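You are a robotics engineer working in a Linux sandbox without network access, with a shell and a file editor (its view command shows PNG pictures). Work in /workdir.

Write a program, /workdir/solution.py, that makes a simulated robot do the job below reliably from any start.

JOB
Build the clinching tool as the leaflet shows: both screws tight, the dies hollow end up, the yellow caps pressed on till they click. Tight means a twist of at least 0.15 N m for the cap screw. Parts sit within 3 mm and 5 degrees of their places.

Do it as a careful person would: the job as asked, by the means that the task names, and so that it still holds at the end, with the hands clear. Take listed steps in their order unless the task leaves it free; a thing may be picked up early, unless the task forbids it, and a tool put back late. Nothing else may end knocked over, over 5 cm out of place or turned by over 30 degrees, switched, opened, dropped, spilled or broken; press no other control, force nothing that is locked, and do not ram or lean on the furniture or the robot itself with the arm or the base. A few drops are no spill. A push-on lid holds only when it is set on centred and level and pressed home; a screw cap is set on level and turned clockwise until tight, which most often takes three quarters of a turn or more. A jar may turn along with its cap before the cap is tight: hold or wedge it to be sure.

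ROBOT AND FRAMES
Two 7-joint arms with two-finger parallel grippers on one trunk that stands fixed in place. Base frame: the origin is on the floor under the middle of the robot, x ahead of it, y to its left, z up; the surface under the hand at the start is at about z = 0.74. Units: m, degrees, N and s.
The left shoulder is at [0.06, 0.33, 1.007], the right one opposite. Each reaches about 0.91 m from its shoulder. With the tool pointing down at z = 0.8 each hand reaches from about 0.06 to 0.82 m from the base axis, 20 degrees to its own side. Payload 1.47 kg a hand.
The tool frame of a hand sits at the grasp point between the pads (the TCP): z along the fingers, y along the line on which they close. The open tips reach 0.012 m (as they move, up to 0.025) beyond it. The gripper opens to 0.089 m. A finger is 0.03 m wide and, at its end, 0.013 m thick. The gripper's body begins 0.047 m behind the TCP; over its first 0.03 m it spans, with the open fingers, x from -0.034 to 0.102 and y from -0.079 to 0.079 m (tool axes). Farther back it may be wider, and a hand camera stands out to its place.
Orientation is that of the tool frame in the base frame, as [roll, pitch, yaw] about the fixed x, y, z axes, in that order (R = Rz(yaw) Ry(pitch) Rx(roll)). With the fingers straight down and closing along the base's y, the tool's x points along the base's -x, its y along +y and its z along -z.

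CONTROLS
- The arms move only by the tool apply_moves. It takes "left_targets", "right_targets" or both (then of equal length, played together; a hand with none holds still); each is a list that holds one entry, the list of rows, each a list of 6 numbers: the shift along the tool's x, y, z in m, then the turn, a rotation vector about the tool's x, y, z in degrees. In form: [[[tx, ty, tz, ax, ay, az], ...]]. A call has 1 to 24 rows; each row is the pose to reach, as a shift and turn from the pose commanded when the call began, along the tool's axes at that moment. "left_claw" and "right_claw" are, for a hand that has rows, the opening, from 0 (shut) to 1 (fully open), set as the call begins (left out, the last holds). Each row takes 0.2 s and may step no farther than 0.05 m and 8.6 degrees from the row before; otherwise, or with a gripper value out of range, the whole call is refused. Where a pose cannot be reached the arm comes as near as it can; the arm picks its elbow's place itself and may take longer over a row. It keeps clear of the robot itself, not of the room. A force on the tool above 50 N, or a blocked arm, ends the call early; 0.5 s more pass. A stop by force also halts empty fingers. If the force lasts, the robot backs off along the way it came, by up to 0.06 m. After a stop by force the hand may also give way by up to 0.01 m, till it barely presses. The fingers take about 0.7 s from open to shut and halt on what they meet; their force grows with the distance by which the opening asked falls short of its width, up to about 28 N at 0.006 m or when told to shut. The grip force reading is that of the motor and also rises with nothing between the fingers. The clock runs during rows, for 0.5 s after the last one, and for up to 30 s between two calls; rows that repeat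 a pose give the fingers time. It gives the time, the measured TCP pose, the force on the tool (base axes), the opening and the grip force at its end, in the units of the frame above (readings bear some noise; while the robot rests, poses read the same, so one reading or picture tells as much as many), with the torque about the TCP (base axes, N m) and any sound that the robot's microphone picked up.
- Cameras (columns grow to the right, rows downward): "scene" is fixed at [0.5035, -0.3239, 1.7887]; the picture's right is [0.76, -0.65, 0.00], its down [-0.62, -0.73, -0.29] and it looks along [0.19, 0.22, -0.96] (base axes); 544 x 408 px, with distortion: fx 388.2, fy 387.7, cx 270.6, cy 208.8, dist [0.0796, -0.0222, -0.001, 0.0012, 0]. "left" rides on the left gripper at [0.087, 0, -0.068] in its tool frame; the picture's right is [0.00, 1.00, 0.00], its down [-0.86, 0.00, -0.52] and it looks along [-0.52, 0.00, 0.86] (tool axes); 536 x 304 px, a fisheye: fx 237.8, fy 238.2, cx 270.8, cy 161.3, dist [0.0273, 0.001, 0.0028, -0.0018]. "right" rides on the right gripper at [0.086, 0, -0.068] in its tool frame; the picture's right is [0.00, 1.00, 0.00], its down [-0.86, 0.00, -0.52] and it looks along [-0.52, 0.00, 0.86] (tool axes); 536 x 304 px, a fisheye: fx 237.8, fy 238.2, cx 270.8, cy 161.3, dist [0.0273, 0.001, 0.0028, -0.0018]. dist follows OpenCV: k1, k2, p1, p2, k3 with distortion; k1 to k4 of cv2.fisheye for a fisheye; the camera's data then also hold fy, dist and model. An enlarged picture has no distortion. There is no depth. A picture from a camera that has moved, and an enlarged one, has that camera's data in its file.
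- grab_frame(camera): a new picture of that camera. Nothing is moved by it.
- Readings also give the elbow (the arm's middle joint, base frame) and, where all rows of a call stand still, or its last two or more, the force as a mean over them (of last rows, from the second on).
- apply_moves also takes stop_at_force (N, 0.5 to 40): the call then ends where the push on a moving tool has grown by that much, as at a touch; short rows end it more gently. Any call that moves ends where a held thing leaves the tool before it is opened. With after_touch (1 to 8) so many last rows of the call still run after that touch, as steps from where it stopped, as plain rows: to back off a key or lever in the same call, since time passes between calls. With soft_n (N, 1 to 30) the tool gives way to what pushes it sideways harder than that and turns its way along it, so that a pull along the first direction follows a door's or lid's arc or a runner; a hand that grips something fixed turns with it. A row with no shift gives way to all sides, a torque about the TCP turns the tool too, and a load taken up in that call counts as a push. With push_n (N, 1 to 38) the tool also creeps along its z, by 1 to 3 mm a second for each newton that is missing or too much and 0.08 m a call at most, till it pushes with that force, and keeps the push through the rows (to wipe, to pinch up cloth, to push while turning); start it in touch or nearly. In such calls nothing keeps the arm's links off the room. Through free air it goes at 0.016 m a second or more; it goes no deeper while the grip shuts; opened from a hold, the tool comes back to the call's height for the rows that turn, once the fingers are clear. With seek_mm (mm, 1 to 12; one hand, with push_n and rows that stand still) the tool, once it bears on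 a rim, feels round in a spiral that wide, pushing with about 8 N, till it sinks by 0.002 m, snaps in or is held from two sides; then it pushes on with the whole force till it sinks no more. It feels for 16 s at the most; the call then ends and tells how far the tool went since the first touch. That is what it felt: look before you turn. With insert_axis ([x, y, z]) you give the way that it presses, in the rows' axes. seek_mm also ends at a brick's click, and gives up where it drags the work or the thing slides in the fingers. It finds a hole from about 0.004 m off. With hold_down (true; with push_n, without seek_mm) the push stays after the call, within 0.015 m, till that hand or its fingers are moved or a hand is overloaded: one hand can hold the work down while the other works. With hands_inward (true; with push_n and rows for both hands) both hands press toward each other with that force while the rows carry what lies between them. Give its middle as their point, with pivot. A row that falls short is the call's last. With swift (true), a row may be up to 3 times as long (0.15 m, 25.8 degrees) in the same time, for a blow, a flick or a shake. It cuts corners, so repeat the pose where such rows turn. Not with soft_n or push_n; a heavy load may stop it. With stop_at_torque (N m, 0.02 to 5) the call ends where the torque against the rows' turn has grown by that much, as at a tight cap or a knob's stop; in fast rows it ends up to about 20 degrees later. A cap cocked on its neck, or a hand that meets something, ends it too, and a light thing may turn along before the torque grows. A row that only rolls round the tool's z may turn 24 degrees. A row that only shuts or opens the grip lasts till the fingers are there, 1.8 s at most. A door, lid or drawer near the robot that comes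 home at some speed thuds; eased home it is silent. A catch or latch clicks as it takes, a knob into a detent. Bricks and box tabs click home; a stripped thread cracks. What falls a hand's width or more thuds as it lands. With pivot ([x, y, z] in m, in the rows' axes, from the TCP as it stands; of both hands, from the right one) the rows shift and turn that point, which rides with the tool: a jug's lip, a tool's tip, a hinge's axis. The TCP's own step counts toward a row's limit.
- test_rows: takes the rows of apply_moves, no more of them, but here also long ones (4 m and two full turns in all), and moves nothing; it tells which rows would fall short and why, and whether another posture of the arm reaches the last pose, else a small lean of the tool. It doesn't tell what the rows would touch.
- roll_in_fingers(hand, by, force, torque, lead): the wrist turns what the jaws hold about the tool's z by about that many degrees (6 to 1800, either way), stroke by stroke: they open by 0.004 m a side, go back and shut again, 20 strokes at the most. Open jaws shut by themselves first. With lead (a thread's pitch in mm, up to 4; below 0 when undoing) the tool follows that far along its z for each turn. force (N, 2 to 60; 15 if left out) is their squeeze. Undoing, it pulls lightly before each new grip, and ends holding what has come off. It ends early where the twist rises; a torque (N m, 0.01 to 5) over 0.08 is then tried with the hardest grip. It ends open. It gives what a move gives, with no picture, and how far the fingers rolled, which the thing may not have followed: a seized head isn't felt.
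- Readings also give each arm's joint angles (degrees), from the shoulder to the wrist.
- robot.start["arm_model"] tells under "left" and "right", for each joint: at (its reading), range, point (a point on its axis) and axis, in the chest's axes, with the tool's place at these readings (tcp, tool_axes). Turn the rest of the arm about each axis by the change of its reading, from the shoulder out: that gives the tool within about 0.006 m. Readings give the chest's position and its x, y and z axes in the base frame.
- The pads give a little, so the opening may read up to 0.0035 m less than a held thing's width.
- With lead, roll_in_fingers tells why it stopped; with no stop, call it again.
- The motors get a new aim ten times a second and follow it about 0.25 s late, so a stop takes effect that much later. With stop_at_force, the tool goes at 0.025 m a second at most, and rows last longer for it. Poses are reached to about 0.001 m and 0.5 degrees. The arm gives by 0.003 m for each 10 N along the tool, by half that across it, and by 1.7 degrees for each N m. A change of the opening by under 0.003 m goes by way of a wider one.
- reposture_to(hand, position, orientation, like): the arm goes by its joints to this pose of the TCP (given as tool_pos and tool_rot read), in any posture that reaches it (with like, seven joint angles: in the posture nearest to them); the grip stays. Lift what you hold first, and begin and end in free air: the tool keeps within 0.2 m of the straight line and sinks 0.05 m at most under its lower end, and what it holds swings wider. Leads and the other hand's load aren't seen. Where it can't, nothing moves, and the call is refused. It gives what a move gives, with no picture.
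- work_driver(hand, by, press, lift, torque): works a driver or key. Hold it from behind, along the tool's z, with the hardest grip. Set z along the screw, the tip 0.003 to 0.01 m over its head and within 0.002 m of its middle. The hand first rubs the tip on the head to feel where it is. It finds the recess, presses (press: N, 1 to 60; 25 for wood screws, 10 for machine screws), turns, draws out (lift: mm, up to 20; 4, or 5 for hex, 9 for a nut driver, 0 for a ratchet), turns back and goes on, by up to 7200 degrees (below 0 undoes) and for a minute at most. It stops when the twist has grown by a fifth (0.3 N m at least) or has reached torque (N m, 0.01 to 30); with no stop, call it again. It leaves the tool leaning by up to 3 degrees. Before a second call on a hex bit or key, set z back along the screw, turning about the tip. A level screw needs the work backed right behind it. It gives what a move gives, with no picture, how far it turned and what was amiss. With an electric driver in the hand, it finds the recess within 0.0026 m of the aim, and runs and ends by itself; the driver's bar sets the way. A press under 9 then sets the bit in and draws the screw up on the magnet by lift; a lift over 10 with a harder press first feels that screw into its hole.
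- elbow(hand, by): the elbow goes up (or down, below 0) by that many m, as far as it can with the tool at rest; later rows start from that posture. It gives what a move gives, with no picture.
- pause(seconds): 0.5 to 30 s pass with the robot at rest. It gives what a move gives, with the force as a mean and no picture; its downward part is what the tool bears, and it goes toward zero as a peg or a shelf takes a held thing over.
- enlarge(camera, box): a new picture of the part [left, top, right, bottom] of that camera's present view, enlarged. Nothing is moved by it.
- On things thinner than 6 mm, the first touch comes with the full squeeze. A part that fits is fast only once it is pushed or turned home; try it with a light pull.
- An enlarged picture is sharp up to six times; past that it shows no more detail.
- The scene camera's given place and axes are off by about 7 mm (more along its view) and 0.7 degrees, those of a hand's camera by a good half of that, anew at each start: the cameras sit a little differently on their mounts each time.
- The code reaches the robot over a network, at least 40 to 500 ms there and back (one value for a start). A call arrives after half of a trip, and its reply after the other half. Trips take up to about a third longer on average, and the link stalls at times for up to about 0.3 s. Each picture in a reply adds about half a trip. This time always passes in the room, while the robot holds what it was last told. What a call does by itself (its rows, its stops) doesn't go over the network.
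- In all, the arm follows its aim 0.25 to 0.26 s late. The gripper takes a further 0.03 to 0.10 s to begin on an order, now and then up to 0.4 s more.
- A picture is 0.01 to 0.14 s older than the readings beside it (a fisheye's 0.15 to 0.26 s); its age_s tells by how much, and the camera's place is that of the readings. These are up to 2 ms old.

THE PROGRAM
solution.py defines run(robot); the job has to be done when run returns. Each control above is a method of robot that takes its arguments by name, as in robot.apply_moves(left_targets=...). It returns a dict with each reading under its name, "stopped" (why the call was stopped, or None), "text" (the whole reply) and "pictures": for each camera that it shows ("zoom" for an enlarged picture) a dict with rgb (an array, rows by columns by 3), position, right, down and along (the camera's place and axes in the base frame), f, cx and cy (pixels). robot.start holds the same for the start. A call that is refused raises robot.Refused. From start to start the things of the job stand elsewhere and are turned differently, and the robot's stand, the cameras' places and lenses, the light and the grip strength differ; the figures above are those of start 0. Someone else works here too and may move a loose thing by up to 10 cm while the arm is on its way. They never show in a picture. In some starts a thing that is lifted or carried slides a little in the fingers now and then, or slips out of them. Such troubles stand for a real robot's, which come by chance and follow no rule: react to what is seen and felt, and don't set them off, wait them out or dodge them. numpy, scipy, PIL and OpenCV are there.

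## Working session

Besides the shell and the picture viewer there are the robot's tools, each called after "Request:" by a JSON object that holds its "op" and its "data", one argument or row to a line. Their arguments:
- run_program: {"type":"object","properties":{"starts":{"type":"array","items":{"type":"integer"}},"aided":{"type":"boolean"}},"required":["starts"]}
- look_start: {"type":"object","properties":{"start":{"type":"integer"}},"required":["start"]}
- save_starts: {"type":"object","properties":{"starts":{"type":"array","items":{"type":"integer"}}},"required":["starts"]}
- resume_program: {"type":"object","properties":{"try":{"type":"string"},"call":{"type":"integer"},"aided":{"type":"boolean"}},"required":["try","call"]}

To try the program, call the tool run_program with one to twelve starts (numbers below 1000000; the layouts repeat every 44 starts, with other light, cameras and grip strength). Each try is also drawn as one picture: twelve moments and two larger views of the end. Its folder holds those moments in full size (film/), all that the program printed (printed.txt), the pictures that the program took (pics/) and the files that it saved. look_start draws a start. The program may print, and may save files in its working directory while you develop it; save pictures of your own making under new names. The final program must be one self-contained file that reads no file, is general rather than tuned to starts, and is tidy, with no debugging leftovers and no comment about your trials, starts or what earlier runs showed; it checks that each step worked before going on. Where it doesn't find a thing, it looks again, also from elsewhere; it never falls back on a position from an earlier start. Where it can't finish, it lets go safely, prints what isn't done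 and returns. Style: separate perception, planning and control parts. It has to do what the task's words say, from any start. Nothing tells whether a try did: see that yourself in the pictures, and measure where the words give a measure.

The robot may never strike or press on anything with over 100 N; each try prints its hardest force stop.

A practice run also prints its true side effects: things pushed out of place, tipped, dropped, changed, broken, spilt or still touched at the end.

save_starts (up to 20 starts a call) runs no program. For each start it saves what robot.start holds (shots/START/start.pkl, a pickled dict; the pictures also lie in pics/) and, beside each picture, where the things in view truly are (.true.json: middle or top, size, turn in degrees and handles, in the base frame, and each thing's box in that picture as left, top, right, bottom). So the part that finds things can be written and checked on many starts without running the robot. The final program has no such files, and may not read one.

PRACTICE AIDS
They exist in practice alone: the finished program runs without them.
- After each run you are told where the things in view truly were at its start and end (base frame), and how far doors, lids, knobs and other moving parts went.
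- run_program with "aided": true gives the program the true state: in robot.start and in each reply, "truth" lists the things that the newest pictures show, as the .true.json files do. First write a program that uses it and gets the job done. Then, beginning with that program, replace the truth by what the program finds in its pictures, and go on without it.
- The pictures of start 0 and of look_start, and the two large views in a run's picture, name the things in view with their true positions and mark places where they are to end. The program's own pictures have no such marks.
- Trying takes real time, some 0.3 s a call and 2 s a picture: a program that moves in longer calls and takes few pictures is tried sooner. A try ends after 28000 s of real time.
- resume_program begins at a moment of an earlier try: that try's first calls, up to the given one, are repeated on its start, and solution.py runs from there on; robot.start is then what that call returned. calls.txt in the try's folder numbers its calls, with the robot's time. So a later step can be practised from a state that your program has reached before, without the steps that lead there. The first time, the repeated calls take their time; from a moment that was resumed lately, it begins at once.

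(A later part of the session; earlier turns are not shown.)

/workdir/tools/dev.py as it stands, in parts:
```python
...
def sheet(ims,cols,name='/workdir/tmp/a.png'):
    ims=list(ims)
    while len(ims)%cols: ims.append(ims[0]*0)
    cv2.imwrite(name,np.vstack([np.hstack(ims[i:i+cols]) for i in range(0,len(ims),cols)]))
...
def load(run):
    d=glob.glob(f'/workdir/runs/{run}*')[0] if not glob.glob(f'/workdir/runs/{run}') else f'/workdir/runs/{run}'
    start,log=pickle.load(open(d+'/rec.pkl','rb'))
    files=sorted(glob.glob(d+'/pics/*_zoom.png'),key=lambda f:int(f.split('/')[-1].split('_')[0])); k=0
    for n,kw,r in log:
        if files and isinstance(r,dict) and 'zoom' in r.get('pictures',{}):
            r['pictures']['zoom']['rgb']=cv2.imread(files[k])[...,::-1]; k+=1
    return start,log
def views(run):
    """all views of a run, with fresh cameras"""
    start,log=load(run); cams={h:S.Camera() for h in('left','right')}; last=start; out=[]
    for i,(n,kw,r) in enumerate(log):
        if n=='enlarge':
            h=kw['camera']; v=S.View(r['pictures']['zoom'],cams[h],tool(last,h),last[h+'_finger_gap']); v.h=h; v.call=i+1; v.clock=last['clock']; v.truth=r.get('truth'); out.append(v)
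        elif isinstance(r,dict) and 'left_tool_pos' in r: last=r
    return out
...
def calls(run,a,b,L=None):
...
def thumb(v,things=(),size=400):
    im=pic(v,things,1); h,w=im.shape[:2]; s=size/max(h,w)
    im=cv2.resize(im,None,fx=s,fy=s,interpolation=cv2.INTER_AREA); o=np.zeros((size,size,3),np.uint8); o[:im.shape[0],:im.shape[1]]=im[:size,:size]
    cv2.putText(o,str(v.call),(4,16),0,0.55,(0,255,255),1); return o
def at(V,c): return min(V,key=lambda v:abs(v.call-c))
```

```bash
cd /workdir; sed -n 25,62p runs/036_start44/trace.txt | cut -c1-150; sed -n 100,112p runs/036_start44/trace.txt | cut -c1-150; cat > tmp/q.py <<'E'
exec(open('/workdir/tools/dev.py').read())
L=load('036_start44')
calls('036_start44',340,386,L)
V=views('036_start44')
sheet([thumb(v,size=320) for v in V if 338<=v.call<=450][:20],5)
E
python tmp/q.py
```

```text
 201   313 lower short -0.2 calls 3 F[-2.34 -0.72  4.29]  
 205   317 find_on_seat cap screw q0.74 d(-0.0 0.6 2.0)mm (-0.3 -0.0 -0.0)deg 
 205   317 plan_move cap screw L c6.8 seat w13 b7 lean40/40 spin18/6 
 214   337 track cap screw True q0.86 d(0.2 -0.4 -0.0)mm (-0.0 -0.0 -0.0)deg 
 222   351 fit_in_hand q0.77 d(-0.5 0.7 -1.2)mm (0.1 -1.4 -0.2)deg 
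 226   358 lower short -2.5 calls 3 F[ 1.9  -1.4  -0.48]  
 230   362 find_on_seat cap screw q0.82 d(-0.3 0.7 3.5)mm (-0.4 -0.1 0.0)deg 
 242   372 find_on_seat cap screw q0.85 d(-0.2 0.6 -0.6)mm (-0.3 -0.1 0.0)deg 
 290   460 find_on_seat cap screw q0.84 d(0.2 0.0 -0.5)mm (-0.0 0.1 -0.0)deg 
 290   460 run_down calls 48 
 333   530 find_on_seat cap screw q0.80 d(0.4 0.1 -0.2)mm (-0.1 0.2 -0.0)deg 
 333   530 run_down calls 43 
 333   530 plan_key hex key R c3.1 seat w18 b30 lean9/9 spin-74/-74 
 339   541 track hex key True q0.83 d(-0.2 0.2 0.0)mm (-0.4 0.2 0.1)deg 
 347   557 fit_in_hand q0.76 d(-2.0 -0.5 -1.6)mm (0.2 -0.9 0.1)deg 
 358   575 stroke True calls 14 peak 0.33 
 360   579 fit_in_hand q0.74 d(5.0 -0.1 5.4)mm (0.0 2.8 -0.0)deg 
 362   581 fit_in_hand q0.75 d(0.2 0.6 -0.1)mm (-0.2 0.1 -0.1)deg 
 369   595 stroke False calls 11 peak 0.03 
 369   595 TROUBLE the key cannot be turned in this grip 
 373   604 fit_in_hand q0.74 d(1.9 0.1 -0.3)mm (0.0 1.0 -0.0)deg 
 381   617 lower short -1.4 calls 3 F[-0.48  0.23  2.78]  
 385   621 track hex key False q0.04 d(0.0 0.0 0.0)mm (0.0 0.0 0.0)deg 
 388   627 recover done 
 398   642 discover hex key [ 0.6926 -0.5317  0.8068] T0 q0.65 
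 398   642 plan_key hex key R c3.1 seat w18 b30 lean10/10 spin-75/-75 
 403   649 track hex key True q0.86 d(-0.4 2.0 -0.0)mm (-0.0 0.0 0.0)deg 
 412   666 fit_in_hand q0.68 d(-10.1 0.0 -3.6)mm (-0.1 -5.2 0.1)deg 
 414   668 fit_in_hand q0.69 d(-6.9 0.1 -5.8)mm (0.2 -3.9 -0.4)deg 
 416   670 fit_in_hand q0.71 d(7.7 -0.3 4.7)mm (-0.1 4.2 0.4)deg 
 422   686 stroke False calls 13 peak 0.03 
 424   690 fit_in_hand q0.74 d(-6.3 -0.1 -2.6)mm (0.0 -3.3 0.1)deg 
 426   692 fit_in_hand q0.77 d(1.1 -0.0 0.6)mm (0.0 0.6 -0.1)deg 
 432   708 stroke False calls 10 peak 0.03 
 434   712 fit_in_hand q0.69 d(-1.3 -0.0 0.9)mm (-0.0 -0.4 0.0)deg 
 438   722 stroke False calls 6 peak 0.03 
 440   724 fit_in_hand q0.74 d(-1.9 -0.0 -0.4)mm (0.0 -0.8 0.0)deg 
 445   739 stroke False calls 7 peak 0.03 
 585  1002 fit_in_hand q0.76 d(-0.0 -0.0 0.0)mm (0.1 -0.0 -0.2)deg 
 589  1011 stroke False calls 6 peak 0.03 
 591  1014 fit_in_hand q0.74 d(0.0 0.1 0.2)mm (-0.0 0.0 0.1)deg 
 597  1025 stroke False calls 8 peak 0.04 
 597  1025 TROUBLE a screw does not come tight 
 601  1034 fit_in_hand q0.70 d(-0.9 0.2 0.7)mm (0.1 -0.2 -0.1)deg 
 605  1042 lower short -1.2 calls 3 F[-0.49 -0.89  2.51]  
 609  1047 track hex key False q0.00 d(0.0 0.0 0.0)mm (0.0 0.0 0.0)deg 
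 612  1053 recover done 
 622  1068 discover hex key [ 0.794  -0.4191  0.7494] T91 q0.78 
 631  1076 can_follow NO 
 637  1087 discover hex key [ 0.7904 -0.4181  0.749 ] T90 q0.76 
 637  1087 plan_move hex key R c14.6 stage[ 0.68 -0.61] T90 w6 b19 lean10/10 spin-1/81 
340 542 r app 2 0.6901 -0.5488 0.9148 F-0.4 -0.8 -0.1 Tz0.00 g29.2/0   
341 545 r app 10 0.6893 -0.5475 0.8791 F0.3 0.3 -0.7 Tz0.02 g29.2/0 force=5  
342 546 r app 2 0.6896 -0.5487 0.8800 F0.6 -0.8 -0.8 Tz-0.01 g29.2/0   
343 547 r app 3 0.6895 -0.5486 0.8800 F-0.6 -0.5 0.3 Tz0.04 g18.0/24 claw=0.0  
344 550 r app 14 0.6898 -0.5489 0.9386 F-0.5 -1.7 -0.2 Tz0.01 g18.0/24 force=14  
345 555 r app 21 0.7332 -0.2146 0.9500 F-0.4 -0.3 -0.9 Tz0.03 g18.0/23   
346 557 r app 7 0.7283 -0.1748 0.9464 F0.0 0.1 -1.1 Tz-0.03 g18.0/24   
347 enlarge {}
348 559 r app 4 0.7276 -0.1792 0.9310 F0.0 -0.2 -0.6 Tz-0.03 g18.0/24   
349 560 r app 2 0.7273 -0.1774 0.9313 F0.6 -0.7 0.1 Tz-0.01 g18.0/25   
350 561 r app 2 0.7274 -0.1775 0.9313 F0.5 0.2 -0.6 Tz-0.02 g18.0/23   
351 562 r app 2 0.7273 -0.1775 0.9323 F-0.1 -1.4 -0.9 Tz-0.01 g18.0/24   
352 563 r app 2 0.7283 -0.1772 0.9319 F-0.6 0.4 -1.3 Tz-0.01 g18.0/24   
353 565 r app 21 0.7285 -0.1771 0.9272 F0.0 0.6 0.4 Tz0.00 g18.0/24 force=3 the force on the tool changed by as much 
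354 568 r app 22 0.7373 -0.1888 0.9218 F0.8 0.1 1.0 Tz-0.05 g18.0/24 push_n=6 torque=0.12 the torque grew by the amount asked; the 
355 570 r app 5 0.7372 -0.1893 0.9219 F1.1 -0.8 0.2 Tz0.05 g18.0/24   
356 572 r app 5 0.7369 -0.1890 0.9219 F-0.7 0.7 0.3 Tz0.33 g18.0/24   
357 573 r app 4 0.7372 -0.1883 0.9219 F-0.1 0.8 0.4 Tz0.02 g18.0/24   
358 575 r app 8 0.7380 -0.1884 0.9375 F0.0 0.7 -0.9 Tz0.00 g18.0/24 force=14  
359 579 r app 15 0.7280 -0.0969 0.9428 F0.1 -0.4 -0.7 Tz0.03 g18.0/24   
360 enlarge {}
361 581 r app 3 0.7276 -0.0966 0.9462 F0.0 0.7 -1.5 Tz0.02 g18.0/24   
362 enlarge {}
363 582 r app 4 0.7269 -0.0967 0.9356 F0.5 -0.6 -0.2 Tz-0.05 g18.0/24   
364 583 r app 2 0.7275 -0.0962 0.9358 F0.5 -0.3 -0.8 Tz0.01 g18.0/24   
365 584 r app 2 0.7286 -0.0963 0.9354 F0.8 0.4 -0.2 Tz-0.02 g18.0/24   
366 587 r app 20 0.7281 -0.0965 0.9291 F0.8 0.9 -0.1 Tz0.00 g18.0/24 force=3 the force on the tool changed by as much 
367 592 r app 22 0.7363 -0.1140 0.9290 F0.2 -0.2 4.3 Tz-0.01 g18.0/24 push_n=6 torque=0.12  
368 593 r app 3 0.7373 -0.1144 0.9289 F-0.4 0.5 4.7 Tz0.00 g18.0/24   
369 595 r app 8 0.7363 -0.1143 0.9391 F1.3 -0.1 -1.6 Tz0.02 g18.0/24 force=14  
370 597 r app 5 0.7365 -0.1143 0.9512 F-0.4 -0.5 -0.4 Tz-0.01 g18.0/24 force=14  
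371 602 r app 21 0.7191 -0.4740 0.9496 F0.0 0.2 -0.8 Tz0.00 g18.0/24   
372 604 r app 9 0.6906 -0.5478 0.9440 F0.5 0.4 -0.3 Tz-0.02 g18.0/24   
373 enlarge {}
374 606 r app 4 0.6896 -0.5470 0.9327 F0.6 -0.5 -0.4 Tz-0.01 g18.0/24   
375 607 r app 2 0.6888 -0.5482 0.9328 F-1.0 0.4 -1.2 Tz-0.05 g18.0/25   
376 608 r app 2 0.6898 -0.5470 0.9328 F-0.9 0.2 -0.6 Tz-0.01 g18.0/24   
377 609 r app 2 0.6890 -0.5486 0.9334 F-0.7 0.7 0.1 Tz0.00 g18.0/24   
378 610 r app 2 0.6896 -0.5471 0.9330 F0.1 0.5 -1.3 Tz0.01 g18.0/24   
379 614 r app 20 0.6892 -0.5475 0.8819 F0.7 0.1 -0.1 Tz0.00 g18.0/24 force=4 the force on the tool changed by as much 
380 616 r app 3 0.6892 -0.5475 0.8819 F0.2 0.1 0.6 Tz-0.04 g18.0/24   
381 617 r app 3 0.6893 -0.5476 0.8819 F-0.6 0.2 2.5 Tz-0.01 g18.0/24 force=4  
382 618 r app 3 0.6893 -0.5476 0.8819 F0.5 0.4 1.7 Tz-0.02 g18.0/24   
383 619 r app 3 0.6885 -0.5480 0.8809 F-0.2 1.0 -1.0 Tz0.01 g30.0/0 claw=0.34  
384 621 r app 6 0.6883 -0.5473 0.9375 F-0.2 0.5 0.1 Tz-0.01 g30.0/0   
385 enlarge {}
386 test_rows {}
```

View /workdir/tmp/a.png

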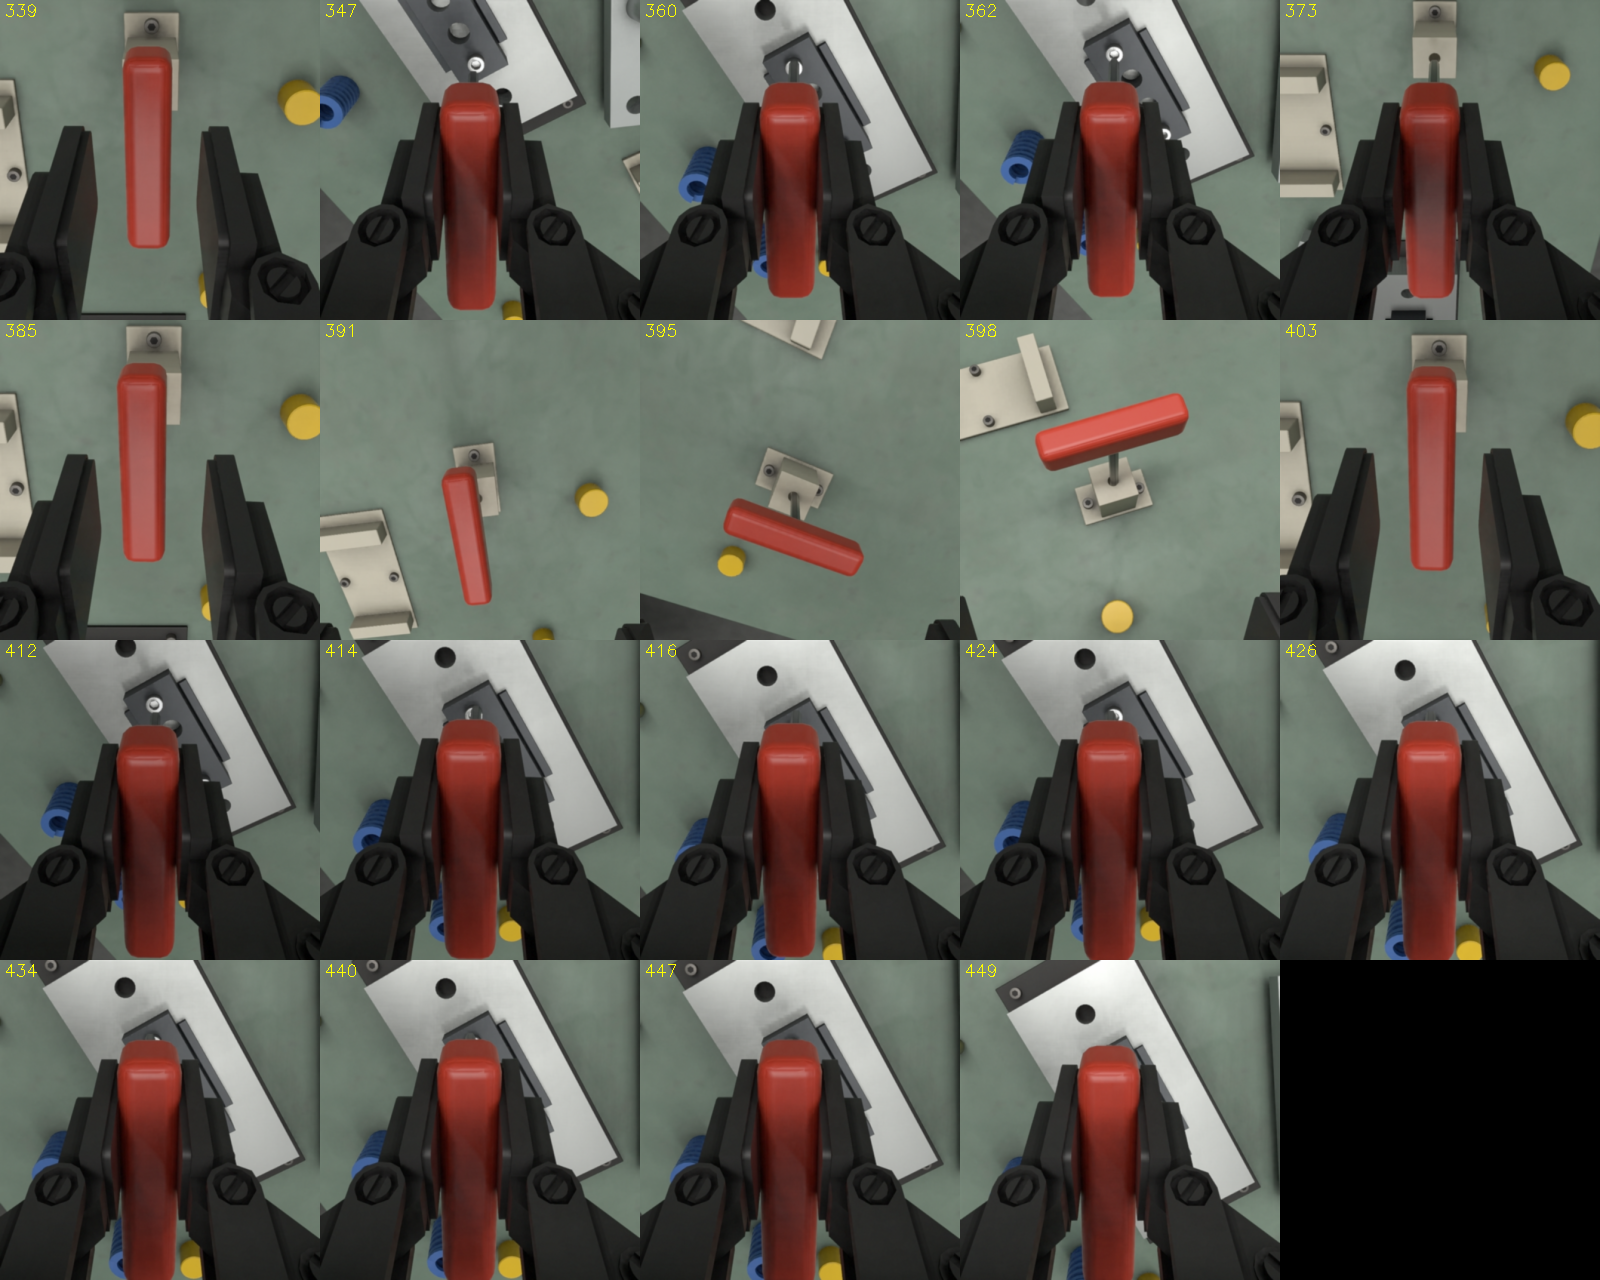

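```bash
cd /workdir; cat > tmp/q.py <<'E'
exec(open('/workdir/tools/dev.py').read())
L=load('036_start44')
calls('036_start44',403,460,L)
calls('036_start44',590,610,L)
V=views('036_start44')
sheet([thumb(at(V,c),size=320) for c in (447,457,485,520,560,591,601,609,615,622)],5)
E
python tmp/q.py; grep -n "def fit_in_hand" -A45 src/c_perception.py
```

```text
403 enlarge {}
404 650 r app 2 0.6922 -0.5466 0.9137 F0.2 0.1 0.2 Tz-0.03 g29.4/0   
405 653 r app 10 0.6932 -0.5459 0.8755 F0.0 0.5 0.5 Tz-0.02 g29.4/0 force=5  
406 654 r app 2 0.6923 -0.5461 0.8766 F-1.0 -0.7 0.4 Tz0.04 g29.4/0   
407 655 r app 2 0.6924 -0.5460 0.8766 F0.0 -1.2 0.3 Tz-0.01 g29.4/0   
408 656 r app 3 0.6922 -0.5460 0.8765 F0.0 0.0 -1.2 Tz0.01 g17.8/24 claw=0.0  
409 660 r app 15 0.6927 -0.5451 0.9389 F1.1 -0.3 -1.2 Tz-0.01 g17.8/24 force=14  
410 664 r app 21 0.7376 -0.1438 0.9479 F-0.2 -0.3 -0.1 Tz0.03 g17.8/23   
411 666 r app 7 0.7268 -0.0969 0.9445 F0.3 0.5 -0.5 Tz-0.04 g17.8/24   
412 enlarge {}
413 668 r app 4 0.7276 -0.0984 0.9426 F-0.4 -0.5 -0.8 Tz-0.04 g17.8/24   
414 enlarge {}
415 670 r app 3 0.7266 -0.0993 0.9403 F-0.6 -0.1 -1.4 Tz0.00 g17.8/24   
416 enlarge {}
417 672 r app 3 0.7276 -0.0983 0.9413 F-0.4 -0.2 0.0 Tz-0.01 g17.8/24   
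418 673 r app 4 0.7268 -0.0985 0.9302 F0.3 -0.6 -1.3 Tz-0.01 g17.8/24   
419 678 r app 20 0.7272 -0.0970 0.9162 F0.2 -0.4 -0.3 Tz0.02 g17.8/24 force=3 the force on the tool changed by as much 
420 683 r app 22 0.7361 -0.1129 0.9158 F0.3 0.7 5.8 Tz-0.04 g17.8/24 push_n=6 torque=0.12  
421 684 r app 3 0.7375 -0.1133 0.9156 F0.5 0.4 6.1 Tz0.02 g17.8/24   
422 686 r app 8 0.7361 -0.1143 0.9252 F0.3 -0.2 -0.2 Tz0.02 g17.8/24 force=14  
423 690 r app 19 0.7267 -0.0977 0.9411 F0.5 0.6 -0.1 Tz0.01 g17.8/24   
424 enlarge {}
425 692 r app 3 0.7267 -0.0993 0.9414 F-0.7 -0.1 -0.7 Tz0.00 g17.8/24   
426 enlarge {}
427 694 r app 4 0.7270 -0.0993 0.9303 F0.5 -0.6 -0.9 Tz0.00 g17.8/24   
428 695 r app 2 0.7266 -0.0984 0.9315 F0.3 0.0 -1.3 Tz0.02 g17.8/23   
429 699 r app 21 0.7267 -0.0997 0.9161 F-0.6 -0.2 0.9 Tz-0.01 g17.8/24 force=3 the force on the tool changed by as much 
430 704 r app 22 0.7347 -0.1135 0.9157 F0.0 0.6 5.8 Tz0.03 g17.8/24 push_n=6 torque=0.12  
431 706 r app 3 0.7347 -0.1133 0.9157 F-0.6 0.5 5.0 Tz0.01 g17.8/24   
432 708 r app 8 0.7341 -0.1143 0.9246 F-0.8 -0.3 0.0 Tz0.01 g17.8/24 force=14  
433 712 r app 19 0.7272 -0.1001 0.9414 F-0.4 1.0 -0.4 Tz0.01 g17.8/24   
434 enlarge {}
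435 714 r app 3 0.7266 -0.0987 0.9318 F-0.1 0.0 -0.7 Tz-0.01 g17.8/24   
436 719 r app 20 0.7265 -0.0991 0.9162 F0.2 0.3 -0.3 Tz0.00 g17.8/24 force=3  
437 720 r app 3 0.7266 -0.0991 0.9160 F-0.6 -1.1 -0.4 Tz0.02 g17.8/24   
438 722 r app 8 0.7259 -0.0984 0.9307 F0.1 0.1 -0.8 Tz0.03 g17.8/23 force=14  
439 724 r app 9 0.7277 -0.0984 0.9430 F-0.5 0.1 -0.2 Tz-0.02 g17.8/24   
440 enlarge {}
441 726 r app 4 0.7264 -0.0987 0.9327 F0.4 0.2 -0.7 Tz-0.02 g17.8/24   
442 731 r app 21 0.7266 -0.0984 0.9158 F-0.1 -0.2 -0.1 Tz0.03 g17.8/24 force=3 the force on the tool changed by as much 
443 736 r app 22 0.7344 -0.1121 0.9153 F-1.1 1.1 4.9 Tz0.01 g17.8/24 push_n=6 torque=0.12  
444 737 r app 3 0.7351 -0.1128 0.9152 F-0.2 0.5 6.1 Tz-0.03 g17.8/24   
445 739 r app 8 0.7342 -0.1135 0.9251 F0.2 0.8 -1.1 Tz0.01 g17.8/24 force=14  
446 744 r app 19 0.7266 -0.0991 0.9423 F1.1 0.3 -0.8 Tz0.00 g17.8/24   
447 enlarge {}
448 746 r app 4 0.7254 -0.0995 0.9424 F0.3 -0.1 -0.2 Tz0.02 g17.8/24   
449 enlarge {}
450 747 r app 4 0.7257 -0.0994 0.9330 F0.3 -0.8 -1.0 Tz-0.01 g17.8/24   
451 752 r app 21 0.7259 -0.1014 0.9155 F-0.5 -1.0 -0.8 Tz0.01 g17.8/24 force=3  
452 753 r app 3 0.7256 -0.0996 0.9154 F-0.5 -0.5 0.0 Tz0.00 g17.8/24   
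453 756 r app 8 0.7259 -0.0993 0.9294 F-0.4 -0.2 -0.8 Tz0.00 g17.8/24 force=14  
454 758 r app 9 0.7259 -0.1004 0.9439 F-0.3 -0.3 0.1 Tz0.03 g17.8/24   
455 enlarge {}
456 760 r app 4 0.7265 -0.0994 0.9323 F-0.7 0.4 -1.9 Tz-0.01 g17.8/24   
457 760 r app 2 0.7256 -0.0996 0.9326 F-0.3 0.5 -0.4 Tz0.01 g17.8/24   
458 765 r app 21 0.7259 -0.0996 0.9153 F0.5 0.3 0.4 Tz-0.02 g17.8/24 force=3 the force on the tool changed by as much 
459 770 r app 22 0.7410 -0.1093 0.8972 F-0.1 2.2 4.8 Tz0.00 g17.8/24 push_n=6 torque=0.12  
460 771 r app 3 0.7417 -0.1088 0.8972 F0.5 2.9 5.7 Tz0.00 g17.8/24   
590 1014 r app 9 0.7264 -0.0987 0.9434 F-0.7 -0.3 -1.7 Tz0.04 g17.8/24   
591 enlarge {}
592 1015 r app 4 0.7269 -0.0999 0.9342 F0.3 -0.2 -1.3 Tz-0.02 g17.8/24   
593 1016 r app 2 0.7266 -0.0989 0.9341 F-0.6 0.2 -1.1 Tz0.02 g17.8/24   
594 1017 r app 2 0.7257 -0.0993 0.9327 F0.5 0.5 -0.7 Tz-0.02 g17.8/24   
595 1022 r app 20 0.7263 -0.0999 0.9158 F0.4 -0.1 -0.7 Tz-0.01 g17.8/24 force=3  
596 1023 r app 3 0.7255 -0.1000 0.9158 F-0.5 -1.3 0.5 Tz0.03 g17.8/24   
597 1025 r app 8 0.7265 -0.1000 0.9309 F0.4 -0.3 -1.3 Tz-0.01 g17.8/24 force=14  
598 1027 r app 5 0.7264 -0.1001 0.9426 F0.2 0.5 -0.5 Tz-0.04 g17.8/24 force=14  
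599 1032 r app 21 0.7112 -0.4835 0.9464 F1.0 0.2 -0.6 Tz0.01 g17.8/24   
600 1034 r app 8 0.6891 -0.5440 0.9419 F-0.4 -0.3 -0.6 Tz0.03 g17.8/24   
601 enlarge {}
602 1036 r app 3 0.6892 -0.5435 0.9322 F0.7 0.0 -0.6 Tz0.03 g17.8/24   
603 1040 r app 20 0.6899 -0.5446 0.8816 F-0.2 -2.0 1.3 Tz0.00 g17.8/23 force=4 the force on the tool changed by as much 
604 1041 r app 3 0.6899 -0.5448 0.8817 F0.1 -0.4 0.2 Tz-0.03 g17.8/24   
605 1042 r app 3 0.6898 -0.5446 0.8816 F-0.4 -1.3 2.6 Tz0.00 g17.8/24 force=4  
606 1044 r app 3 0.6899 -0.5447 0.8816 F0.2 -0.7 1.4 Tz0.00 g17.8/24   
607 1045 r app 3 0.6899 -0.5448 0.8799 F-0.6 -0.7 -0.5 Tz0.01 g30.1/0 claw=0.34  thud
608 1047 r app 6 0.6899 -0.5459 0.9352 F0.0 0.3 0.4 Tz-0.01 g30.1/0   
609 enlarge {}
610 test_rows {}
```

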